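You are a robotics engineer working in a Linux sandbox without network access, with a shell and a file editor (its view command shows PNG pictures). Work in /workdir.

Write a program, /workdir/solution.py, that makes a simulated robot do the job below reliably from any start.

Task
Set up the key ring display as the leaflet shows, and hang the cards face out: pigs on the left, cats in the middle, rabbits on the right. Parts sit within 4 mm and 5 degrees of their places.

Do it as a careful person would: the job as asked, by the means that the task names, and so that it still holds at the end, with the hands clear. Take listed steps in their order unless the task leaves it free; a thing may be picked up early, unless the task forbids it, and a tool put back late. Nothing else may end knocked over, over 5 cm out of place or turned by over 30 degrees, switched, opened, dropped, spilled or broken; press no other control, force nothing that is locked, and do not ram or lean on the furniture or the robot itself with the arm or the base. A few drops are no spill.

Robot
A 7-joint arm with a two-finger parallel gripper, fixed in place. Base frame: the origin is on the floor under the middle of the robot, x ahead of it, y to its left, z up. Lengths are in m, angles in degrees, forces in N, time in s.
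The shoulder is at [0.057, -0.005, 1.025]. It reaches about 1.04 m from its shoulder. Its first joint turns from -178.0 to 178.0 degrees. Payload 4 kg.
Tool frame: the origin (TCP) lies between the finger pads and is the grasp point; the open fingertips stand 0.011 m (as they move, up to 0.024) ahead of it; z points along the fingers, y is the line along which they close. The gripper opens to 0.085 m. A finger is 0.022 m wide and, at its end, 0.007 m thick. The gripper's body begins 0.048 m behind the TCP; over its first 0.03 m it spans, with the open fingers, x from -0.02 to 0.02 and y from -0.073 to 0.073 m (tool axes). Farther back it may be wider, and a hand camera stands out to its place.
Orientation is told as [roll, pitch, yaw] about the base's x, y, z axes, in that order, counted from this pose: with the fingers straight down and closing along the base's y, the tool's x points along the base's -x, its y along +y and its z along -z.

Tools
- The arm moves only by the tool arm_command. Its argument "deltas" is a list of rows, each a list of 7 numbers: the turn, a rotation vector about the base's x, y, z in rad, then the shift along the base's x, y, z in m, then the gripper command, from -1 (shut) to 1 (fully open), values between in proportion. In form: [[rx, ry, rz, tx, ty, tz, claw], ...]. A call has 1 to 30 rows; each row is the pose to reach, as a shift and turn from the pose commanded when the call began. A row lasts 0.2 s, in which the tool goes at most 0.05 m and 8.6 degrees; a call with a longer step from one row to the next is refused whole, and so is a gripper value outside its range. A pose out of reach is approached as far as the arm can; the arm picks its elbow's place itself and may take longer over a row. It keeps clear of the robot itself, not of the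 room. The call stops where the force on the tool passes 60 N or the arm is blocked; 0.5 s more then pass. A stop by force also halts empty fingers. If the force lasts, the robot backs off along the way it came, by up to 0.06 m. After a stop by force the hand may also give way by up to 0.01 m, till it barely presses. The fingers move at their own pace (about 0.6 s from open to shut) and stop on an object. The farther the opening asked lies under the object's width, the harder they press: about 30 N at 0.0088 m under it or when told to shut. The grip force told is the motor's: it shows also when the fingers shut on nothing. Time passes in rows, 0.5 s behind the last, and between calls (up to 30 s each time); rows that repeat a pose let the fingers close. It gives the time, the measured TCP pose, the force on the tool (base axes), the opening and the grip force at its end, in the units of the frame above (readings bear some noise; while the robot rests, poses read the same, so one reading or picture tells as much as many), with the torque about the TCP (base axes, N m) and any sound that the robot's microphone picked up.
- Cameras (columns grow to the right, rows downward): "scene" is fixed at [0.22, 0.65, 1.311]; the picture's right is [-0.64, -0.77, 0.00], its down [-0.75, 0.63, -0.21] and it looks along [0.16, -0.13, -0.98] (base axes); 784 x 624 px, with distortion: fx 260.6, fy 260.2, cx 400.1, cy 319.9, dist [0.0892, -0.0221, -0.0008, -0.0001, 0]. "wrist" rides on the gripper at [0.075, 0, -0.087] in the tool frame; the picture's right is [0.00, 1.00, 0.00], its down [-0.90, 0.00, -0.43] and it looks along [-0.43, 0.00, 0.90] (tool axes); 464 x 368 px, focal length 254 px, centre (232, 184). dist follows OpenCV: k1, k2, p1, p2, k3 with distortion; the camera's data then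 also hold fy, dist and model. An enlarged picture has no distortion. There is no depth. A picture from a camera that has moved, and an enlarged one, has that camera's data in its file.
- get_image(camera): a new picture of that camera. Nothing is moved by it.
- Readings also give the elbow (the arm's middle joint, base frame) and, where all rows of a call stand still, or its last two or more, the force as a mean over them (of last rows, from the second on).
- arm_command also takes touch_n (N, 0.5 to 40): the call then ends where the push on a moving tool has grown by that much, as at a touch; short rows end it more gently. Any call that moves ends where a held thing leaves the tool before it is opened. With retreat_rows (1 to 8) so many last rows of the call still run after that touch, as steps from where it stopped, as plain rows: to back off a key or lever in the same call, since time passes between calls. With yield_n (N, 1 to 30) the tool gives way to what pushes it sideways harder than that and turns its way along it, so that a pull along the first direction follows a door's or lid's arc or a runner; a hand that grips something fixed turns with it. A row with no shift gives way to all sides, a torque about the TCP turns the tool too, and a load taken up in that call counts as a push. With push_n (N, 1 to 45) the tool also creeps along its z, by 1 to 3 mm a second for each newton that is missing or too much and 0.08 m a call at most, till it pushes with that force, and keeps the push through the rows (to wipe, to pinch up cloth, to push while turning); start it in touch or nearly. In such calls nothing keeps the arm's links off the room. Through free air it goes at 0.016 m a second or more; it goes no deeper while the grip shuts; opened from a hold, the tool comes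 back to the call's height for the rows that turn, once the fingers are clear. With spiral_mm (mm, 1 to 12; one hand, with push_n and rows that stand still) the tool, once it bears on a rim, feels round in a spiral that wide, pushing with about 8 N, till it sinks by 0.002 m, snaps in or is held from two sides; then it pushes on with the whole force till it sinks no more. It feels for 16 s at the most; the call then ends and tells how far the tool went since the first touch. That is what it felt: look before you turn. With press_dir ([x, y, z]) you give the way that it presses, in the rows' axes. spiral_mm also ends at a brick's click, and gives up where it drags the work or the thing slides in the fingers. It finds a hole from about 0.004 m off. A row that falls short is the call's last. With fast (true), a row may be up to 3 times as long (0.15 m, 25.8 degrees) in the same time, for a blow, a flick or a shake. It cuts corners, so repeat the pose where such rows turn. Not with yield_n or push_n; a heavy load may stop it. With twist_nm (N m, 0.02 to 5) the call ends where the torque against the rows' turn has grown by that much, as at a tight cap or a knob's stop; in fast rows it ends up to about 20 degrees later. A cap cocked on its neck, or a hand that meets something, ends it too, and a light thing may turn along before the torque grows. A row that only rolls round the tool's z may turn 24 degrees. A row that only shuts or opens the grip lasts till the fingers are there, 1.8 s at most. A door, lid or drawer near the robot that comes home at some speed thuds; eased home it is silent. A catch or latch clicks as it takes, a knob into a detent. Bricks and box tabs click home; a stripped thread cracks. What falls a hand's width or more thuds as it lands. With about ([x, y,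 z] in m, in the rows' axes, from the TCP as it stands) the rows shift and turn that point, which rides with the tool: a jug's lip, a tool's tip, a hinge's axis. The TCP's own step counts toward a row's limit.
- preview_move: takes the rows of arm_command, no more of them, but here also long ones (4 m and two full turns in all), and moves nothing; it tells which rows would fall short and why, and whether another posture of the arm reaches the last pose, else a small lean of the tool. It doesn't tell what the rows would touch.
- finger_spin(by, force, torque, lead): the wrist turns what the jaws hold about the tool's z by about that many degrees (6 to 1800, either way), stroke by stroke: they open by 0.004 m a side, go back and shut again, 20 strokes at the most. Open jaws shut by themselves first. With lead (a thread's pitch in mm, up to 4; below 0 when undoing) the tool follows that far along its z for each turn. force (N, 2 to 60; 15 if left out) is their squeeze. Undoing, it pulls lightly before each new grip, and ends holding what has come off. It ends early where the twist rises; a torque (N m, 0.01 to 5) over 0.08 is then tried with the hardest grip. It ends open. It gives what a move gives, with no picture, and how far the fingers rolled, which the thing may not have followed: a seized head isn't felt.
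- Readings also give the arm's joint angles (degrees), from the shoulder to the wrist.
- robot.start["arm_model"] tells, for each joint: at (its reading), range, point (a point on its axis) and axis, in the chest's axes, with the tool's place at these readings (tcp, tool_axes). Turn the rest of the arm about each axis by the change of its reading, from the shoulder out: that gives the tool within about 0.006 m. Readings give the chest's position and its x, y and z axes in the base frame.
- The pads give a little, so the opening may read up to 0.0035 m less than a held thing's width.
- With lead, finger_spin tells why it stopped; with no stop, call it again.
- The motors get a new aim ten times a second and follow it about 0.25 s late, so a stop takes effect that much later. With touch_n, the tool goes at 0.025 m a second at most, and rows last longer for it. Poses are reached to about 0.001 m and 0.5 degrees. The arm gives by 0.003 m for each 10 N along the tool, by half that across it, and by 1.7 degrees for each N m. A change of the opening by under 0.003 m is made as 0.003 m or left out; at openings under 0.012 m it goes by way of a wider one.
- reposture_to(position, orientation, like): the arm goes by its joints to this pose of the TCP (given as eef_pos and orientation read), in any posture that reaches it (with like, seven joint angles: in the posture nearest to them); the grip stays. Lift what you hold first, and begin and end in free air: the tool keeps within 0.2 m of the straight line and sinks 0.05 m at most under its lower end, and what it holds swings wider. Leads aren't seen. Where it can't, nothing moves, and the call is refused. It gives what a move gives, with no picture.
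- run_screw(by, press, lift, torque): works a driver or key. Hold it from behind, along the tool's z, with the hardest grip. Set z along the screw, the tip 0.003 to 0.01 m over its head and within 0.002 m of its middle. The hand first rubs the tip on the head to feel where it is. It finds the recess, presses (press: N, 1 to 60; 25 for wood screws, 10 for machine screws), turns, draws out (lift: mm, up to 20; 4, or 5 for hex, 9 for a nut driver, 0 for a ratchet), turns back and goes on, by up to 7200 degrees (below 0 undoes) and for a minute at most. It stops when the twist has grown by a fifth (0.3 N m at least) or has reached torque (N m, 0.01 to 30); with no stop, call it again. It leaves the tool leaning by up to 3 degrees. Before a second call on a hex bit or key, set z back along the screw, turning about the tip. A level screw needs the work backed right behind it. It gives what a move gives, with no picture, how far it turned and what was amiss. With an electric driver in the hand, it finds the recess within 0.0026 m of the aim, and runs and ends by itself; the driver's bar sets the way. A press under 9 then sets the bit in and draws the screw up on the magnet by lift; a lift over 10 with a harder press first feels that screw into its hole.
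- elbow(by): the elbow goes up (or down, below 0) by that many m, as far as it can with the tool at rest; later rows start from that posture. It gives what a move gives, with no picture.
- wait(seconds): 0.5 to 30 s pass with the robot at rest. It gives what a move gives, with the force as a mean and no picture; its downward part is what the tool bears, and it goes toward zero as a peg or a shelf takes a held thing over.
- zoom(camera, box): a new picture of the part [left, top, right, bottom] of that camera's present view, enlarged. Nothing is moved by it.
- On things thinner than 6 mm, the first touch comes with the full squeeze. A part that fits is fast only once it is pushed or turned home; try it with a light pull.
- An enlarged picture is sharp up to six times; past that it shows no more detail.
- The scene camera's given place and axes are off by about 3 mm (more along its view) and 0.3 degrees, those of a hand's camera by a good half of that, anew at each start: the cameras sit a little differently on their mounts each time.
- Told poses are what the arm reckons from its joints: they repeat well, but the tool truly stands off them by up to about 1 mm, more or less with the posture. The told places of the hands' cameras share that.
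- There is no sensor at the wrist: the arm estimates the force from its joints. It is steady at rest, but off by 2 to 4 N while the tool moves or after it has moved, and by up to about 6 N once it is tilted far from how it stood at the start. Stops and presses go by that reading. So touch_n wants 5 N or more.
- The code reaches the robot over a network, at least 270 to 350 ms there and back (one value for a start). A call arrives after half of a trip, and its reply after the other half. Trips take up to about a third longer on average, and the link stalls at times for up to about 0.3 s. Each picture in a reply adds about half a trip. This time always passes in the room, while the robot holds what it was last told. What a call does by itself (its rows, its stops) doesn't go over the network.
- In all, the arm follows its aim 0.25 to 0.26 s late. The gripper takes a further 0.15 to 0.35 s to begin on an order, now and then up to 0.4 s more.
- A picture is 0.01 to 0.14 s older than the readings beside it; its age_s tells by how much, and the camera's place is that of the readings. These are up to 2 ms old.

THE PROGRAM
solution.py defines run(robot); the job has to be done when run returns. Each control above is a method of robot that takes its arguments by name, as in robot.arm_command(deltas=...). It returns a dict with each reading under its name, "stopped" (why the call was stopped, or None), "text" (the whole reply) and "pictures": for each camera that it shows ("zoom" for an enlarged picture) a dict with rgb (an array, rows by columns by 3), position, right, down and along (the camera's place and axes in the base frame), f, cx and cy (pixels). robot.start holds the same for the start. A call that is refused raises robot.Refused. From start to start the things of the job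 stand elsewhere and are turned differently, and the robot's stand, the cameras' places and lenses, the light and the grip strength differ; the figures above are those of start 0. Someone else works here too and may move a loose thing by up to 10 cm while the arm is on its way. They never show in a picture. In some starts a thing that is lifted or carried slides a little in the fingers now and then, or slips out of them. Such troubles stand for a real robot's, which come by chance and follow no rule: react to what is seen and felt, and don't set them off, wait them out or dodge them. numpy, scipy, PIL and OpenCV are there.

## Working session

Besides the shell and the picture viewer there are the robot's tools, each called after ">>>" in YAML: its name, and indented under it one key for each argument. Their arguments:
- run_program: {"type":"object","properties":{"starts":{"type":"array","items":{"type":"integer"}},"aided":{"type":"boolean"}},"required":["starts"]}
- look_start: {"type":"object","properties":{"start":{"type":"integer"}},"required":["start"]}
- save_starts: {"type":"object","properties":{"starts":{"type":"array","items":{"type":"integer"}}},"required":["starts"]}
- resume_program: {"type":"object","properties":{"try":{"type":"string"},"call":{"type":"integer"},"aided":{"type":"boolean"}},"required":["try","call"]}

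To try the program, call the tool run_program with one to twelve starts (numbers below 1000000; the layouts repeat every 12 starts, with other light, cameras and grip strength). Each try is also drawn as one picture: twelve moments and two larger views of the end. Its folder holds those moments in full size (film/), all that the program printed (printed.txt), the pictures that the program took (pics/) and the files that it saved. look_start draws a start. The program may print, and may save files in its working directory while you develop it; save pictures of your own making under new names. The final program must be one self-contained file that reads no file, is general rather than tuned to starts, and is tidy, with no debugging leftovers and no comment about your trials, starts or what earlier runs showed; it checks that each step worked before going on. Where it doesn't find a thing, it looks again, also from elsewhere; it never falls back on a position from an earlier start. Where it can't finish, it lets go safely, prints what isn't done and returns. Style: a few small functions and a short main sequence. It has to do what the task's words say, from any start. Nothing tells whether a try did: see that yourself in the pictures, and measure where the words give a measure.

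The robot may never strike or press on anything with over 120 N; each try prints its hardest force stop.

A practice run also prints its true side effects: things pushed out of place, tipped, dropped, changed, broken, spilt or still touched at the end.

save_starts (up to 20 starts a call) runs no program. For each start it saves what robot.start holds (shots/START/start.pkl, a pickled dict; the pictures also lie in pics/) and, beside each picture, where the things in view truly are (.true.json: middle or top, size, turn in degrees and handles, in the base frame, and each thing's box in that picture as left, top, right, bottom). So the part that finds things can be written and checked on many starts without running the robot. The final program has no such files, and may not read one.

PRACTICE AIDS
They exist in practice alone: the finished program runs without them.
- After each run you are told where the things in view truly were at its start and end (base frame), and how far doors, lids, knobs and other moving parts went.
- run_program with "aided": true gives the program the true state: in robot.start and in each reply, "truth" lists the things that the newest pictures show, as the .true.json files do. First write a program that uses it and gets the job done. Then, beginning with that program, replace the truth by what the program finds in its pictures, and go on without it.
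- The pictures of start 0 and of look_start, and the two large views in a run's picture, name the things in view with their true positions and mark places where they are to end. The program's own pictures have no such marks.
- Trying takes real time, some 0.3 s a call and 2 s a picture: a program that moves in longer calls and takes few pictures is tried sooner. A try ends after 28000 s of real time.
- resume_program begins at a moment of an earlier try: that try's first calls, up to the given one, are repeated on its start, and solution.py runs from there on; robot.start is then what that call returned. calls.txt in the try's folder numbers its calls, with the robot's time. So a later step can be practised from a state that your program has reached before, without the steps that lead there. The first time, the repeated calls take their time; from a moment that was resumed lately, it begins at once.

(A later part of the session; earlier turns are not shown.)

```bash
cd /workdir; cat src/k_handle.py src/l_job.py
```

```text
# ---------------------------------------------------------------- handling

GOOD_ENOUGH = 5.0
LIGHT_SQUEEZE = 2.2 * MM
LOOSE = 2.4 * MM


class Handler:
    """Picks things up and puts them in their places."""

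    def __init__(self, eyes):
        self.eyes, self.arm, self.camera, self.bench = eyes, eyes.arm, eyes.camera, eyes.bench
        self.width, self.misses = OPEN, {}

    def plan_pick(self, things, goals):
        """The thing, grip and tool pose with which one of the things gets to a goal best, or None."""
        best = (np.inf, None)
        for with_rests in (False, True):
            for thing in things:
                costs, tools = grip_costs(self.bench, self.camera, thing, place_of(self.bench, thing), GRIPS[thing.kind], False)
                if np.isfinite(costs).any():
                    costs += stages(self.bench, self.camera, thing, goals, rests(self.bench, thing) if with_rests else [])[1]
                    k = costs.argmin()
                    best = min(best, (costs[k], (thing, GRIPS[thing.kind][k], tools[k])), key=itemgetter(0))
            if best[0] < GOOD_ENOUGH:
                break
        return best[1]

    def plan_put(self, goals):
        """The best place to go on to with the held thing as it sits in the fingers, and the tool pose there."""
        thing, grip = self.arm.held, Grip(inv(self.arm.hold), self.width, 0)
        for with_rests in (False, True):
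            between = rests(self.bench, thing) if with_rests else []
            costs, tools = zip(*[grip_costs(self.bench, self.camera, thing, place, [grip], True) for place in goals + between])
            costs = np.ravel(costs) + np.minimum(stages(self.bench, self.camera, thing, goals, between)[0], 50)
            if costs.min() < GOOD_ENOUGH:
                break
        if np.isinf(costs.min()):
            raise Trouble(f"there is no place for the {thing.kind.shape.name} as it is held")
        return (goals + between)[costs.argmin()], tools[costs.argmin()][0]

    def pick(self, thing, grip, tool):
        """Take a thing and lift it out. Nothing is taken where a close look shows that the grip won't do."""
        arm, bench = self.arm, self.bench
        (back,), (lifted,) = hand_way(place_of(bench, thing), tool[None])
        arm.fingers(grip.width + PLAY)
        arm.travel(back[-1], bench.obstacles(), [tool, lifted[-1]])
        relative, views = inv(thing.pose) @ tool, []
        for mm in (3, 1):
            views.append(self.eyes.close_up(thing))
            moved, place = refit(thing, views, mm), place_of(bench, thing)
            if agreement(thing.kind, thing.pose, views[-1:])[0] < 0.45:
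                raise Trouble(f"the {thing.kind.shape.name} has been moved")
            if moved > 8 * MM or np.isinf(grip_costs(bench, self.camera, thing, place, [grip], False)[0][0]):
                return
            tool = shift(-Z * min(self.misses.get(thing, 0), 3) * 0.6 * MM) @ thing.pose @ relative
            arm.go(tool @ at(z=-28))
        if not (arm.feel(tool, tool[:3, 2], 4 * MM) or apart(arm.tool, tool)[0] < 3 * MM) or not self.grasp(thing, grip):
            self.misses[thing] = self.misses.get(thing, 0) + 1
            self.withdraw(thing.kind)
            raise Trouble(f"the {thing.kind.shape.name} could not be taken")
        if arm.line(shift(place.out * (place.depth + HANDLING[thing.kind].lift * MM)) @ arm.tool, 8 * MM):
            raise Trouble(f"the {thing.kind.shape.name} did not come out")
        self.eyes.check_hold()

    def grasp(self, thing, grip):
        """Close the fingers on a thing. Gives whether they hold it."""
        self.width = grip.width
        self.arm.fingers(grip.width - HANDLING[thing.kind].squeeze * MM)
        if -4 * MM < self.arm.width - grip.width < 2.5 * MM and self.arm.reply["gripper_force"] > 2:
            thing.pose, self.arm.gripped = self.arm.tool @ inv(grip.pose), self.arm.width
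            self.arm.take(thing)
        return self.arm.held is thing

    def withdraw(self, kind):
        """Let go, and draw the hand back."""
        self.arm.held = None
        self.arm.fingers(self.width + PLAY)
        self.arm.line(self.arm.tool @ at(z=-HANDLING[kind].back), 8 * MM)

    def tool_at(self, place, gap):
        """The tool pose with which the held thing is out of the mouth of a place by gap."""
        return shift((place.depth + gap) * place.out) @ place.turned_like(self.arm.tool @ self.arm.hold) @ inv(self.arm.hold)

    def short_of(self, place):
        """How far the held thing still has to go into a place."""
        return (origin(self.arm.tool @ self.arm.hold) - origin(place.pose)) @ place.out

    def lower(self, place, aside):
        """Bring the held thing into a place, feeling its way. Gives whether it got there."""
        legs = [(-5 * MM, MM)] * (place.depth > 0.012) + [(4 * MM - place.depth, 4 * MM)] * (not 0 < place.depth <= 0.012)
        legs += [(-place.depth - HANDLING[place.kind].press * MM, MM)]
        all(self.arm.feel(shift(aside) @ self.tool_at(place, gap), -place.out, 1.2 * pace) for gap, pace in legs)
        return self.short_of(place) < (min(0.45 * place.depth, 5 * MM) if place.mouths else 0.015)

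    def slide(self, place, aside):
        """Let the held panel down its grooves, with a light grip that keeps it from jamming. Gives whether it got so
        near its seat that it will sink there by itself."""
        if self.arm.feel(shift(aside) @ self.tool_at(place, -8 * MM), -place.out, 1.5 * MM):
            self.arm.fingers(self.width - 3 * MM)
            self.arm.feel(shift(aside) @ self.tool_at(place, -place.depth - 3 * MM), -place.out, 3 * MM, 9)
        return self.short_of(place) < 0.02

    def gives_way(self, place, stood):
        self.eyes.follow_place(place)
        FITLOG(None, 'push left %.1f yield %.1f' % (self.short_of(place) / MM, (stood - origin(place.pose)) @ place.out / MM), *[0] * 5)
        return (stood - origin(place.pose)) @ place.out > 1.1 * MM

    def wiggle(self, place):
        """Circle with the held peg against the rim of its hole, widest the way that the camera judges worst."""
        closing, share = self.arm.tool[:3, 1], np.linspace([0], [1], 31)[1:]
        circles = 2.2 * np.sin(6 * np.pi * share) * unit(np.cross(closing, place.out)) + 0.9 * np.cos(6 * np.pi * share) * closing
        self.arm.follow(shift(np.sin(np.pi * share) * circles * MM) @ self.arm.tool, touch_n=12)

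    def push(self, place):
        """Push the held peg into its hole, with a light grip that lets it turn into line. The display gives way before
        the arm feels it, so the camera watches each step. Gives whether the peg got there."""
        self.eyes.follow_place(place)
        stood = origin(place.pose)
        for stop in np.array([8, 3, 0.4] + [-0.7, -1.8] * (not self.loaded_pegs())) * MM:
            if self.short_of(place) < stop + 0.5 * MM:
                continue
            self.arm.line(shift(-max(self.short_of(place) - stop, MM) * place.out) @ self.arm.tool, 1.2 * MM, touch_n=12)
            if self.gives_way(place, stood):
                if self.short_of(place) < 2.5 * MM:
                    break
                self.wiggle(place)
                if self.gives_way(place, stood):
                    break
        return self.short_of(place) < 3 * MM

    def loaded_pegs(self):
        return [step.mouths[0][0] for step in self.bench.placed if step.kind in CARDS]

    def reseat(self, step):
        """Take a peg that has worked loose by its tip, raise that into line with the hole, and push it home again."""
        arm, peg, place = self.arm, self.bench.placed[step], located(self.bench, step)
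        costs, tools = grip_costs(self.bench, self.camera, peg, place, GRIPS[PEG], True)
        if np.isinf(costs.min()):
            raise Trouble("a loose peg can't be reached")
        self.width, relative = GRIPS[PEG][costs.argmin()].width, inv(place.pose) @ tools[costs.argmin()]
        arm.fingers(self.width + PLAY)
        arm.travel(place.pose @ relative @ at(z=-40), self.eyes.obstacles(), [place.pose @ relative])
        self.eyes.follow_place(place)
        if self.eyes.gauge(peg, place) is None:
            return
        peg.pose = shift(origin(peg.pose @ at(z=25)) - origin(place.pose @ at(z=25))) @ place.pose
        arm.go(peg.pose @ relative, 8 * MM)
        arm.fingers(self.width - LIGHT_SQUEEZE)
        arm.gripped = arm.width
        arm.take(peg)
        try:
            arm.line(shift(self.short_of(place) * place.out) @ place.pose @ at(y=-1) @ relative, 1.5 * MM)
            self.push(place)
        finally:
            self.withdraw(PEG)

    def firm_pegs(self):
        """Push home the pegs that two looks show to be well out: under its card a peg creeps out at each jolt."""
        first = self.eyes.looseness(self.loaded_pegs())
        second = self.eyes.looseness([step for step in first if first[step] > LOOSE])
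        for step in second:
            if first[step] + second[step] > 2 * LOOSE:
                self.reseat(step)

    def insert(self, place, miss):
        """Try to bring the held thing into a place, aiming so far to the side that the camera judges worst."""
        aside = miss * unit(np.cross(self.arm.tool[:3, 1], place.out) + 0.25 * rng.normal(size=3))
        aside -= (aside @ place.out) * place.out
        if place.mouths:
            self.arm.go(shift(aside) @ self.tool_at(place, 9 * MM))
            self.eyes.check_hold()
            self.arm.go(shift(aside) @ self.tool_at(place, 4 * MM))
        firm = self.arm.asked
        if place.kind is PEG and place.drawn in STEPS:
            self.arm.fingers(self.width - LIGHT_SQUEEZE)
            done = self.push(place)
        else:
            done = (self.slide if place.depth > 0.05 else self.lower)(place, aside)
        if not done and self.arm.asked != firm:
            self.arm.fingers(firm)
        return done

    def put(self, place, tool):
        """Set the held thing into a place. It stays in the hand where it has slid so that the way has to be planned anew."""
        arm, thing = self.arm, self.arm.held
        (back,), (lifted,) = hand_way(place, tool[None])
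        arm.travel(lifted[-1], self.eyes.obstacles(), [tool, back[-1]])
        if self.eyes.check_hold() > 4 * MM:
            return
        for miss in np.array([0, 1.3, -1.3, 0.3, 2.6, -2.6]) * MM:
            self.eyes.check_mouths(place)
            if self.insert(place, miss):
                break
            arm.line(self.tool_at(place, HANDLING[thing.kind].lift * MM), 5 * MM)
        else:
            raise Trouble(f"the {thing.kind.shape.name} did not go in")
        self.withdraw(thing.kind)
        self.eyes.check_seat(thing, place)

    def bring(self, things, goals):
        """Take one of the things to one of the goals, by way of rests if need be. Gives the thing, or None if none
        can be gripped."""
        arm = self.arm
        for _ in range(16):
            if arm.held:
                things, (place, tool) = [arm.held], self.plan_put(goals)
                self.put(place, tool)
                if place in goals and not arm.held:
                    return things[0]
            else:
                if things[0].kind is HEADER:
                    self.eyes.inspect(things[0])
                plan = self.plan_pick(things, goals)
                if not plan:
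                    return None
                self.pick(*plan)
        raise Trouble(f"the {things[0].kind.shape.name} does not get to its place")

    def park(self, thing, shunned=NO_BOXES):
        """Put a thing out of the way. Gives whether that could be done."""
        places = rests(self.bench, thing, shunned)
        return bool(places and self.bring([thing], places))

    def set_down(self, thing):
        """Lower the held thing onto the freest spot of the board, however it sits in the fingers, and let go."""
        arm, bench = self.arm, self.bench
        tools = products(bench.frame @ SPOTS[::2], SPINS[::3], facing(-Z, X))
        tools = shift(Z * (bench.frame[2, 3] - apply(tools[0] @ arm.boxes(), CORNERS)[..., 2].min())) @ tools
        worth = clearance(tools[:, None] @ arm.boxes(), bench.boxes(thing), 0.06) - 0.02 * efforts(tools[:, None])[1].min(1)
        worth -= 0.1 * norm(origin(tools) - origin(bench.frame), axis=1)
        for tool in tools[np.argsort(-worth)[:8]]:
            if arm.reach(shift(0.05 * Z) @ tool, self.eyes.obstacles(), [tool]):
                arm.feel(shift(-0.03 * Z) @ tool, -Z, 3 * MM)
                self.withdraw(thing.kind)
                bench.things.remove(thing)
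                return

    def loose(self, kinds=GRIPS):
        return [thing for thing in self.bench.things if thing.kind in kinds and thing not in self.bench.placed.values()]

    def free(self, things, goal):
        """Move away a loose neighbour that keeps the hand from these things or from their goal."""
        bodies = np.concatenate([all_boxes(things), goal.pose @ goal.kind.shape.boxes])
        zones = shift(np.array([origin(thing.pose) for thing in (*things, goal)])) @ box(160, 160, 400)
        others = [other for other in self.loose() if other not in things and clearance(other.boxes[None], zones)[0] < 0]
        others.sort(key=lambda other: clearance(other.boxes[None], bodies, 0.1)[0])
        if not any(self.park(other, zones) for other in others):
            raise Trouble(f"the {things[0].kind.shape.name} can't be reached")

    def carry_out(self, step):
        """Do one step of the leaflet."""
        for _ in range(4):
            things = self.loose([step.kind])
            if not things:
                raise Trouble(f"a {step.kind.shape.name} is not to be seen")
            goal = located(self.bench, step)
            done = self.bring(things, [goal])
            if done:
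                self.bench.placed[step] = done
                return
            self.free(things, goal)
        raise Trouble(f"the {step.kind.shape.name} can't be reached")


# ---------------------------------------------------------------- setting the plinth

WALL = 29.3 * MM
WALL_GRIPS = products(at(np.array([-110, 110]), 42.8), facing(-Z, X), HALF_TURNS[::3], shift(-Z * fingertip(WALL)))


def plinth_goal(bench):
    """Between the holders, facing the robot, where the hand gets at the display from the front and from above."""
    return bench.frame @ at(0, origin(inv(bench.frame) @ shift(SHOULDER))[1] / MM + 545, 15)


def drag_ways(bench, count=300):
    """Ways to slide the plinth to its goal, the best first: four poses each, and the loose things that are in the way."""
    plinth = bench.one(PLINTH)
    start = level(plinth.pose)
    whole = step_between(start, plinth_goal(bench)) * [0, 0, 1, 1, 1, 0]
    knots = whole * np.sort(np.append(rng.uniform(0, 1, (count, 2)), [[0, 1]] * count, 1))[..., None]
    knots[:, 1:3] += rng.normal(size=(count, 2, 6)) * rng.uniform(0, 1, (count, 1, 1)) * [0, 0, 0.5, 0.06, 0.08, 0]
    ways = nudged(start, np.linspace(knots[:, :-1], knots[:, 1:], 20, axis=2).reshape(count, -1, 6))
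    bodies, others = ways @ PLINTH.shape.boxes[0], [thing for thing in bench.things if thing is not plinth]
    room = np.array([clearance(bodies, thing.boxes) for thing in others]).T
    hit = room < np.array([min(0.012, clearance(bodies[:1, :1], thing.boxes)[0] - MM) for thing in others])
    cost = np.abs(np.diff(knots, axis=1)).sum(1) @ [0, 0, 0.3, 1, 1, 0] + 8 * (0.03 - np.maximum(room, 0.012)).sum(1)
    cost += hit @ [1 if thing.kind in GRIPS else 100 for thing in others]
    overhang = np.abs(origin(inv(bench.frame) @ ways)[..., 1])
    cost += 100 * (overhang.max(1) > np.maximum(overhang[:, 0] + MM, 0.14))
    return [(nudged(start, knots[k]), list(itertools.compress(others, hit[k]))) for k in np.argsort(cost) if cost[k] < 100]


def drag_plan(bench):
    """The best way for the plinth that the arm can follow: its poses, the grip, and what has to be cleared away first."""
    for knots, in_the_way in drag_ways(bench)[:40]:
        way = np.concatenate([knots[:1]] + [straight(A, B, 8 * MM, 3) for A, B in zip(knots, knots[1:])])
        tools = way[None, ::3] @ WALL_GRIPS[:, None]
        room = clearance((tools[:, :, None] @ hand_boxes(WALL + 0.012)).reshape(len(tools), -1, 4, 4),
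                         bench.boxes(bench.one(PLINTH), *in_the_way))
        cost = efforts(tools)[1].min(1) + np.where(room > 4 * MM, 30 * (0.03 - room), np.inf)
        if cost.min() < 3:
            return way, WALL_GRIPS[cost.argmin()], in_the_way
    raise Trouble("there is no way for the plinth")


def drag(hands, way, grip):
    """Slide the plinth along a way by the back wall of one of its sockets."""
    arm, eyes, plinth = hands.arm, hands.eyes, hands.bench.one(PLINTH)
    arm.fingers(WALL + 0.012)
    arm.travel(way[0] @ grip @ at(z=-70), eyes.obstacles(), way[::6] @ grip)
    refit(plinth, [eyes.close_up(plinth)], 3)
    if apart(plinth.pose, way[0])[0] > 8 * MM:
        return
    tools = level(plinth.pose) @ inv(way[0]) @ way @ grip
    arm.go(tools[0] @ at(z=-25))
    hands.width = WALL + 5 * MM
    if arm.feel(tools[0], -Z, 4 * MM) and hands.grasp(plinth, Grip(grip, WALL, 0)):
        arm.follow(tools[1:], touch_n=20)
    hands.withdraw(PLINTH)
    eyes.inspect(plinth, 8)


def set_plinth(hands):
    """Slide the bare plinth to where the display is to stand."""
    bench = hands.bench
    for _ in range(8):
        distance, angle = apart(level(bench.one(PLINTH).pose), plinth_goal(bench))
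        if distance < 0.012 and angle < 4:
            return
        way, grip, in_the_way = drag_plan(bench)
        zone = np.concatenate([way[::4] @ box(310, 145, 60), [way[-1] @ box(320, (-90, 80), 60)]])
        if not in_the_way:
            drag(hands, way, grip)
        elif not any(hands.park(thing, zone) for thing in in_the_way):
            raise Trouble("the plinth's way can't be cleared")
    raise Trouble("the plinth does not get to its place")


# ---------------------------------------------------------------- the job

def back_off(hands):
    """After a trouble: take the hand into free air, put down what it holds, and forget what has been lost."""
    arm, bench = hands.arm, hands.bench
    for put_down in (hands.park, hands.set_down, hands.set_down):
        with suppress(Trouble):
            bench.things = [thing for thing in bench.things if not thing.lost]
            if (outside := arm.clear_of(arm.tool, hands.eyes.obstacles())) is not arm.tool:
                arm.line(outside, 4 * MM, touch_n=15)
            if arm.held:
                put_down(arm.held)


def undone(bench):
    return [step for step in STEPS if step not in bench.placed]


def run(robot):
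    hands = Handler(Lookout(Arm(robot)))
    for _ in range(25):
        try:
            hands.eyes.look_over()
            if not undone(hands.bench):
                print("The display is set up.")
                return
            if len(hands.bench.placed) == 1:
                set_plinth(hands)
            for step in undone(hands.bench):
                hands.carry_out(step)
                hands.firm_pegs()
        except Trouble as trouble:
            print("Trouble:", trouble)
            back_off(hands)
    print("Not done:", ", ".join(step.kind.shape.name for step in undone(hands.bench)))
```

```bash
cd /workdir; cat src/j_look.py src/c_motion.py
```

```text
# ---------------------------------------------------------------- looking

UNKNOWN = np.array([box(1000, 500, (0, 110)), box(1300, (200, 450), (0, 280))])
DISPLAY_FRONT = products(at(x=np.arange(-120, 121, 60)), at(z=np.arange(0, 241, 60)), at(y=-50))
PEG_TIP = np.array([((2.4, y, 25), Z) for y in (-1.5, -0.5, 0.5, 1.5)]
                   + [((0, 3.94 * s, z), s * Y) for s in (-1, 1) for z in (13, 17, 21)])


def surface_of(thing, most=60):
    """Some points on a thing, and the normals times areas that go with them."""
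    spots = thing.kind.shape.spots
    spots = spots[rng.permutation(len(spots))[:most]]
    return apply(thing.pose, spots[:, 0]), spots[:, 1] @ thing.pose[:3, :3].T


def legibility(header, view):
    """How much the view looks like the text "little charms", upright on the front of a header at this pose."""
    x, z = np.meshgrid(np.arange(-80, 80.1, 1), np.arange(-20, 20.1, 1))
    points = np.stack([x, np.full(x.shape, -7.5), z], -1).reshape(-1, 3) * MM
    seen = view.sees(HEADER.shape, header, points).reshape(x.shape)
    letters, ascenders, gap = np.abs(z) < 6, np.abs(z - 10.5) < 2, (np.abs(z) < 6) & (np.abs(x + 16) < 4)
    if seen[letters].mean() < 0.4 or unit(origin(header) - view.eye) @ header[:3, 1] < 0.25:
        return 0
    light = view.features[2].take(view.project(header[None], points)[1][0]).reshape(x.shape)
    ink = seen & (light > np.percentile(light[seen], 35) + 0.25)

    def inked(zone):
        return ink[zone].sum() / max(seen[zone].sum(), 1)

    upright = 2 * (inked(ascenders) - inked(ascenders[::-1, ::-1])) - inked(gap) + inked(gap[::-1, ::-1])
    return inked(letters) + upright - 3 * max(inked(z > 15), inked(z < -15)) - 0.05


class Lookout:
    """Keeps what is known of the bench up to date, with the hand's camera."""

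    def __init__(self, arm):
        self.arm, self.camera, self.surveys = arm, HandCamera(arm), 0
        self.bench = Bench(board_frame(arm.robot.start["pictures"]["scene"]))

    def obstacles(self):
        return self.bench.obstacles(self.arm.held)

    def close_up(self, thing, points=None):
        return self.camera.close_up(thing.corners if points is None else points, self.bench.boxes(thing, part="screens"))

    def best_views(self, tools, points, areas, least_room):
        """Those of these tool poses from which a surface shows, the best first."""
        arm, screens = self.arm, self.bench.boxes(self.arm.held, part="screens")
        worth = -0.1 * efforts(tools[:, None], self.obstacles())[1].min(1) - np.array([0.3, 0.001]) @ apart(tools, arm.tool)
        room = clearance(tools[:, None] @ arm.boxes(), np.concatenate([self.obstacles(), STAND]))
        possible = np.isfinite(worth) & (room >= least_room)
        sight = np.array([self.camera.sight(tool, points, areas, np.concatenate([screens, tool @ arm.screens()]))
                          for tool in tools[possible]])
        order = np.argsort(-worth[possible] - sight / sight.max(initial=0.01))
        return tools[possible][order[sight[order] > 0.03]]

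    def visit(self, points, areas, count=400):
        """Go to where a surface shows well. Gives whether there is such a place."""
        ways = unit(unit(rng.normal(size=(count, 3)) * [1, 1, 0]) - Z * np.tan(rng.uniform(0.5, 1.5, (count, 1))))
        distances = np.maximum(1.3 * np.ptp(points, axis=0).max(), 0.17) + rng.uniform(0, 0.12, (count, 1))
        tools = self.camera.aimed(points.mean(0), ways, distances, rng.normal(size=(count, 3)))
        return any(self.arm.reach(tool, self.obstacles()) for tool in self.best_views(tools, points, areas, 0.03)[:5])

    def inspect(self, thing, mm=3):
        """Look closely at a thing from where it shows well."""
        if thing.kind is HEADER:
            return self.read(thing, mm)
        self.visit(*surface_of(thing))
        return refit(thing, [self.close_up(thing)], mm)

    def read(self, header, mm):
        """Look at the faces of the header till its text shows, to tell which way it stands."""
        views, moved = [], 0
        for face in sorted(header.pose @ HALF_TURNS[::3], key=lambda T: T[:3, 1] @ (SHOULDER - origin(T))):
            points = origin(face @ products(at(x=np.arange(-100, 101, 25)), at(y=-7.5, z=np.array([-6, 12]))))
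            if self.visit(points, np.tile(-face[:3, 1], (len(points), 1))):
                views.append(self.close_up(header))
                moved += refit(header, views, mm)
                scores = [sum(legibility(T, view) for view in views) for T in header.pose @ HALF_TURNS]
                header.pose = header.pose @ HALF_TURNS[np.argmax(scores)]
                if max(scores) > 0.3:
                    break
        return moved

    def check_hold(self):
        """See how the held thing sits in the fingers. Gives how far that has changed."""
        arm, thing = self.arm, self.arm.held
        close = HANDLING[thing.kind].doubt * np.repeat([np.radians(1), MM], 3)
        spreads = [close] + [np.append(close[:3] * [1, swing, 1], [mm * MM, close[4], mm * MM]) for swing, mm in ((5, 4), (25, 10))]
        sight = origin(thing.pose) - origin(arm.tool @ self.camera.lens)
        axes = facing(sight, np.cross(arm.tool[:3, 1], sight))[:3, :3]
        moved = track(thing, thing.kind, [self.close_up(thing)], spreads, axes)
        arm.take(thing)
        return moved

    def peek(self, holder, point, out, count=200):
        """Shift the hand till it has a good view of a mouth from another side, and take that view."""
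        across = facing(out, X + 0.3 * Y + 0.1 * Z, origin(holder.pose @ shift(point)))
        ring = origin(across @ SPINS[::2] @ at(x=13, z=1))
        steps = np.clip(rng.normal(size=(count, 6)), -1.3, 1.3) * rng.uniform(0.3, 1, (count, 1)) * np.repeat([0.22, 0.05], 3)
        ways = nudged(self.arm.tool, steps[:, None] * np.linspace([0], [1], 11))
        room = clearance((ways[:, 1:, None] @ self.arm.boxes()).reshape(count, -1, 4, 4), self.obstacles(), 9 * MM)
        rays = unit(origin(ways[:, [0, -1]] @ self.camera.lens) - origin(across))
        parallax = norm(rays[:, 0] - rays[:, 1], axis=1) * (room > 8 * MM)
        tools = ways[parallax > min(0.2, 0.4 * parallax.max()), -1]
        for tool in self.best_views(tools, ring, np.tile(out, (len(ring), 1)), 8 * MM)[:1] if len(tools) else []:
            self.arm.go(tool)
        return self.close_up(holder, apply(across, CORNERS * [0.04, 0.04, 0]))

    def follow(self, point, mm=2.5):
        """See from here where the display stands. Where it tips, it is taken to have shifted as it has at the point."""
        parts, whole = self.bench.display()
        local = inv(whole.pose) @ shift(point)
        views = [self.camera.close_up(whole.corners, self.bench.boxes(*parts, part="screens"))]
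        track(whole, in_sight(whole, views), views, [slack(whole.kind, mm) * factor for factor in (1, 2, 4)], enough=0.6)
        self.bench.stand(shift(origin(whole.pose @ local) - origin(level(whole.pose) @ local)) @ level(whole.pose))

    def follow_place(self, place):
        """Move a place in the display along with the display."""
        if place.drawn in STEPS:
            self.follow(origin(place.pose))
            place.pose = located(self.bench, place.drawn).pose

    def check_mouths(self, place):
        """Look at the mouths of a place from two sides, and move the place to where they are."""
        start = self.arm.tool
        self.follow_place(place)
        for holder, point in place.mouths:
            views = [self.close_up(holder), self.peek(holder, point, place.out)]
            self.arm.go(start)
            with suppress(Trouble) if holder.kind is POST else nullcontext():
                refit(holder, views, 1.3)
            place.pose = located(self.bench, place.drawn).pose

    def gauge(self, peg, place):
        """Find a peg in the display by its dark tip. Gives how far it is out of its hole, or None if the tip is hidden."""
        peg.pose = place.rest
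        view = self.close_up(peg)
        tip, outward = np.swapaxes(PEG_TIP @ facing(Z, -origin(inv(peg.pose) @ view.camera))[:3, :3].T, 0, 1)
        if not view.project(place.pose @ sagging(np.array([0, 3.0])), (tip + 1.5 * outward) * MM)[2].all():
            return None
        out, aside = np.reshape(np.meshgrid(np.arange(-0.6, 7, 0.2), np.arange(-6, 6.1, 0.5)), (2, -1))
        poses = place.pose @ sagging(out, aside)
        scores = darkness(view, poses, tip, outward)
        FITLOG(PEG, peg.pose, poses[scores.argmax()], [view], np.array([scores.max(), out[scores.argmax()]]), True, peg.pose[:3, :3])
        if scores.max() < 0.15:
            raise Trouble("a peg is not in its hole")
        peg.pose = poses[scores.argmax()]
        return out[scores.argmax()] * MM

    def looseness(self, steps):
        """How far the pegs of these steps are out of their holes, as far as three places show them."""
        outs = dict.fromkeys(steps)
        for _ in range(3):
            unseen = [step for step in steps if outs[step] is None]
            if unseen:
                tips = np.array([located(self.bench, step).rest @ at(z=25) for step in unseen])
                self.visit(origin(tips), unit(tips[:, :3, 1] + tips[:, :3, 2]))
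                self.follow(origin(tips).mean(0))
                outs.update({step: self.gauge(self.bench.placed[step], located(self.bench, step)) for step in unseen})
        return {step: out or 0 for step, out in outs.items()}

    def check_seat(self, thing, place):
        """See that a thing which has been let go at a place has stayed there."""
        thing.pose = landing(thing.kind, place.pose)
        if not place.mouths:
            self.inspect(thing, 6)
            return
        self.follow_place(place)
        thing.pose = place.rest
        if thing.kind is PEG and place.drawn in STEPS:
            self.gauge(thing, place)
        else:
            refit(thing, [self.close_up(thing)], 2)
        if not place.has(thing):
            raise Trouble(f"the {thing.kind.shape.name} does not sit right")

    def stations(self, middle):
        """Tool poses from which a part of the bench shows, ever farther from the plainest."""
        spread = np.linspace(0.5 * min(self.surveys, 1), 1.5, 40)
        a, b, up, yaw, tilt = rng.normal(size=(5, 40)) * np.array([[40], [50], [15], [25], [8]]) * spread
        eyes = self.bench.frame @ at(middle + a, b - 110, 480 + up) @ turn(Z, 90 + yaw) @ turn(Y, tilt - 30) @ turn(X, 180)
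        tools = eyes @ shift(-origin(self.camera.lens))
        return tools[efforts(tools[:, None])[1].min(1) < 2]

    def survey(self):
        """Take pictures of the whole bench, and of the display from its front."""
        arm, bench, pictures = self.arm, self.bench, []
        for middle in (380, 80, -250):
            if any(arm.reach(tool, np.concatenate([self.obstacles(), bench.frame @ UNKNOWN])) for tool in self.stations(middle)[:8]):
                pictures.append(self.camera.wide_picture())
        if not pictures:
            raise Trouble("the arm found no way to look at the bench")
        if self.camera.white is None:
            self.camera.calibrate(white_of([picture["rgb"] for picture in pictures]))
        if len(bench.placed) > 3:
            front = bench.placed[STEPS[0]].pose @ DISPLAY_FRONT
            if self.visit(origin(front), -front[:, :3, 1]):
                pictures.append(self.camera.wide_picture())
        self.surveys += 1
        return [self.camera.view(picture, arm.screens()) for picture in pictures]

    def confirm(self, thing, views):
        """Whether a known thing is still where it was, as far as the views can tell."""
        for view in views:
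            view.screen(self.bench.boxes(thing, self.arm.held, part="screens"))
        trial = replace(thing)
        try:
            return (agreement(thing.kind, thing.pose, views)[2] < 0.02
                    or refit(trial, views, 2) < 5 * MM and slid(thing.kind, trial.pose, views) is trial.pose)
        except Trouble:
            return False

    def still_there(self, step):
        """Whether a close look shows the part of a step in the display."""
        part = self.bench.placed[step]
        for _ in range(2):
            try:
                self.visit(*surface_of(part))
                self.check_seat(part, located(self.bench, step))
                return True
            except Trouble:
                part.pose = located(self.bench, step).rest
        return False

    def check_display(self, views):
        """Find the display again, and strike off the parts that have left it: any that holds no later one, and
        that the views don't bear out."""
        bench, (parts, whole) = self.bench, self.bench.display()
        for view in views:
            view.screen(bench.boxes(*parts, self.arm.held, part="screens"))
        starts = [whole.pose] * 2
        if agreement(whole.kind, whole.pose, views)[0] < 0.5:
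            starts += [T for T in [bench.search(PLINTH, views) for _ in range(3)] if T is not None]
        found = fit(whole.kind, starts, views, slack(whole.kind, 4))
        bench.stand(level(whole.pose if found is None else found))
        for step in reversed(STEPS[1:]):
            if step in bench.placed and not any(earlier is step for later in bench.placed for earlier, _ in later.mouths):
                part = bench.placed[step]
                for view in views:
                    view.screen(bench.boxes(part, self.arm.held, part="screens"))
                edges, colour, share = agreement(part.kind, part.pose, views)
                if not (min(edges, colour) > 0.6 and share > 0.05 or self.still_there(step)):
                    bench.things.remove(bench.placed.pop(step))

    def take_stock(self, views):
        """Keep the things that are still there, and find the others: first where they belong, then anywhere."""
        bench = self.bench
        sure = [self.arm.held, *bench.placed.values()]
        known, bench.things = [thing for thing in bench.things if thing in sure or self.confirm(thing, views)], []
        for view in views:
            view.screen(NO_BOXES)
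        for thing in known:
            bench.add(thing, [] if thing is self.arm.held else views)
        for kind in PACKING:
            bench.find(kind, bench.homes(kind), views, leeway(0.1, 1, 4, 2))
        bench.frame = frame_through([bench.one(kind).pose for kind in PACKING])
        for kind in (HEADER, PANEL, POST, PEG, *CARDS, FINIAL):
            bench.find(kind, bench.homes(kind), views, leeway(2 if kind in CARDS else 1, 1, 2, 1))
        for kind in bench.missing():
            if len(bench.placed) > 0 and kind in GRIPS:
                bench.find(kind, np.array([place.rest for place in places_for(bench, kind, STEPS)]), views, slack(kind, 3))
            for _ in range(kind.count + 1):
                found = bench.search(kind, views) if kind in bench.missing() else None
                if found is not None:
                    bench.add(Thing(kind, settled(kind, found)), views)

    def look_over(self):
        """Find all things on the bench, from more places if need be, and see which steps are done."""
        bench = self.bench
        for attempt in range(3):
            views = self.survey()
            if len(bench.placed) == 1:
                bench.placed.clear()
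            if bench.placed and not attempt:
                self.check_display(views)
            self.take_stock(views)
            if not bench.missing():
                break
        bench.placed[STEPS[0]] = bench.one(PLINTH)
        for step in STEPS[1:]:
            for thing in bench.all(step.kind):
                if thing not in (self.arm.held, *bench.placed.values()) and located(bench, step).has(thing):
                    bench.placed.setdefault(step, thing)
        bench.stand(level(bench.one(PLINTH).pose))


# ---------------------------------------------------------------- moving the arm

FLIP = np.diag([-1.0, 1, -1])
BERTH = 25 * MM


def between(first, last, degrees=3):
    """Postures along the straight way in joint space."""
    return np.linspace(first, last, int(np.abs(last - first).max() / degrees) + 2)


def swings_wide(first, last):
    """Whether the tool strays too far from the straight line for one reposture."""
    way = origin(links(between(first, last))[2])
    aside = norm(way - np.linspace(way[0], way[-1], len(way)), axis=1).max()
    return aside > 0.12 or way[:, 2].min() < min(way[0, 2], way[-1, 2]) - 0.03


class Arm:
    """The robot with its last readings, the opening asked of its fingers, and what it holds at which pose in the tool."""

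    def __init__(self, robot):
        self.robot, self.asked, self.gripped, self.held, self.hold = robot, OPEN, 0, None, EYE
        self.note(robot.start)

    def take(self, thing):
        self.held, self.hold = thing, inv(self.tool) @ thing.pose

    def boxes(self):
        """The hand and what it holds, in the tool frame."""
        return np.concatenate([hand_boxes(self.width), self.hold @ self.held.kind.shape.boxes if self.held else NO_BOXES])

    def screens(self):
        """What of the hand and its load hides things from its camera, in the tool frame."""
        return np.concatenate([hand_screens(self.width), self.hold @ self.held.kind.shape.screens if self.held else NO_BOXES])

    def note(self, reply):
        rotation = Rotation.from_euler("xyz", reply["orientation"], degrees=True).as_matrix()
        self.tool, self.joints = pose(rotation @ FLIP, reply["eef_pos"]), np.array(reply["joint angles"])
        self.width, self.force, self.reply = reply["width"], np.array(reply["force"]), reply
        if self.held:
            self.held.pose = self.tool @ self.hold
            if self.width < self.gripped - 3.5 * MM:
                self.held.lost, self.held = True, None
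                raise Trouble("a thing slipped out of the fingers")
        return reply["stopped"]

    def rows(self, steps, **options):
        claw = float(np.clip(2 * self.asked / OPEN - 1, -1, 1))
        return self.note(self.robot.arm_command(deltas=[[*map(float, step), claw] for step in steps], **options))

    def fingers(self, opening):
        self.asked = opening
        self.rows(np.zeros((4, 6)))

    def follow(self, poses, **options):
        """Go through these poses, one a row. Gives the reason if the move was stopped."""
        last = self.tool
        for first in range(0, len(poses), 30):
            part = poses[first:first + 30]
            stopped, last = self.rows(step_between(last, part), **options), part[-1]
            if stopped:
                return stopped

    def line(self, goal, pace=0.025, **options):
        return self.follow(straight(self.tool, goal, pace), **options)

    def go(self, goal, pace=0.025):
        """Go straight through free air, and make sure of having arrived."""
        for _ in range(2):
            if self.line(goal, pace):
                raise Trouble("the arm met something")
            distance, angle = apart(self.tool, goal)
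            if distance < 1.5 * MM and angle < 1:
                return
        if distance > 3 * MM or angle > 2:
            raise Trouble("the arm fell short of a pose")

    def feel(self, goal, way, pace, force=6):
        """Come to the goal along a direction, unless something is in the way: a touch that is felt twice in the
        same spot. Gives whether the way was free."""
        left = np.inf
        for _ in range(5):
            before, left = left, (origin(goal) - origin(self.tool)) @ way
            if before - left < MM or before < np.inf and left < 3 * MM:
                break
            if not self.follow(straight(shift(-left * way) @ goal, goal, pace), touch_n=force):
                return True
            pace = min(pace, 2 * MM)
        return False

    def bodies(self, joints):
        return np.concatenate([links(joints)[2][:, None] @ self.boxes(), arm_boxes(joints)], 1)

    def stops(self, goal, obstacles):
        """Free postures round the way to a goal, those with the least detour first."""
        stops = self.joints + np.clip(rng.uniform(-0.3, 1.3, (300, 1)), 0, 1) * (goal - self.joints)
        stops += rng.normal(size=(300, 7)) * rng.uniform(3, 35, (300, 1)) * [0.5, 0.7, 0.5, 0.7, 0.7, 0.7, 0.7]
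        stops = stops[(np.abs(stops) < JOINT_LIMITS).all(1) & (stops[:, 3] > 10)]
        stops = stops[clearance(self.bodies(stops), obstacles) > BERTH]
        detour = sum(norm(stops - end, axis=1) + 400 * apart(links(stops)[2], links(end)[2])[0] for end in (self.joints, goal))
        return stops[np.argsort(detour)]

    def route(self, goal, obstacles):
        """Postures from here to the goal with free straight ways between them, or None. The ways keep a berth from
        each obstacle as wide as their ends do, and shun the posture with both shoulder and wrist stretched straight."""
        ends = np.array([self.joints, goal])
        bodies, bent = self.bodies(ends), min(np.hypot(ends[:, 1], ends[:, 5]).min(), 25) - 3
        grace = [BERTH - clearance(bodies, [obstacle], BERTH).min() for obstacle in obstacles]

        def free(joints):
            return (np.hypot(joints[:, 1], joints[:, 5]).min() > bent
                    and clearance(self.bodies(joints), obstacles, BERTH, grace).min() > BERTH - 3 * MM)

        def joined(ways, stop):
            """The first of these ways, or one that ends near the stop, led on to the stop; None if none is free."""
            near = sorted(ways[1:], key=lambda way: norm(way[-1] - stop) + 15 * len(way))
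            return next((way + [stop] for way in ways[:1] + near[:2] if free(between(way[-1], stop))), None)

        leaving, arriving = [[self.joints]], [[goal]]
        if clearance(bodies[1:], obstacles)[0] < 5 * MM:
            return None
        if joined(leaving, goal):
            return [goal]
        for _ in range(3):
            for stop in self.stops(goal, obstacles)[::2]:
                out, back = joined(leaving, stop), joined(arriving, stop)
                if out and back:
                    return out[1:] + back[-2::-1]
                leaving, arriving = leaving + [out] * bool(out), arriving + [back] * bool(back)

    def reposture(self, joints, splits=3):
        """Go by the joints, in halves where the way is too curved for one go."""
        if not (splits and swings_wide(self.joints, joints)):
            tool = links(joints)[2]
            with warnings.catch_warnings():
                warnings.simplefilter("ignore")
                angles = Rotation.from_matrix(tool[:3, :3] @ FLIP).as_euler("xyz", degrees=True)
            try:
                if self.note(self.robot.reposture_to(position=origin(tool).tolist(), orientation=angles.tolist(),
                                                     like=joints.tolist())):
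                    raise Trouble("the arm met something on its way")
                return True
            except self.robot.Refused:
                splits = min(splits, 2)
        return splits and self.reposture((self.joints + joints) / 2, splits - 1) and self.reposture(joints, splits - 1)

    def clear_of(self, tool, obstacles):
        """A pose with room all round, as near to this one as a straight way out leads."""
        ways = unit(np.array([Z, -tool[:3, 2], Z - tool[:3, 2], *(rng.normal(size=(30, 3)) + Z - tool[:3, 2])]))
        lengths = np.arange(13) * 0.01
        tools = (shift(ways[:, None] * lengths[:, None]) @ tool).reshape(-1, 1, 4, 4)
        room = clearance(tools @ self.boxes(), obstacles, 1.5 * BERTH).reshape(len(ways), -1)
        if room[0, 0] > BERTH:
            return tool
        worth = room - 0.1 * lengths - 0.004 * np.minimum(efforts(tools)[1].min(1), 99).reshape(room.shape)
        worth[np.minimum.accumulate(room, 1) < room[0, 0] - MM] = -np.inf
        return tool if worth.max() < worth[0, 0] + 3 * MM else tools[worth.argmax(), 0]

    def leave(self, obstacles):
        if (outside := self.clear_of(self.tool, obstacles)) is not self.tool:
            self.line(outside, 0.012)

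    def reach(self, goal, obstacles, then=()):
        """Go round the obstacles to a pose, in a posture from which straight moves reach the poses in then.
        Gives whether there is a way."""
        self.leave(obstacles)
        outside = self.clear_of(goal, obstacles)
        (joints,), (cost,) = efforts(np.array([[outside, goal, *then]]), obstacles)
        cost += 0.004 * np.abs(joints - self.joints).max(1)
        for best in np.argsort(cost)[:min(5, np.isfinite(cost).sum())]:
            stops = self.route(reaching(outside, joints[best]), np.concatenate([obstacles, STAND]))
            if stops and all(self.reposture(stop) for stop in stops):
                if outside is not goal:
                    self.go(goal, 0.012)
                return True
        return False

    def travel(self, goal, obstacles, then=()):
        if not self.reach(goal, obstacles, then):
            raise Trouble("the arm found no way")
```

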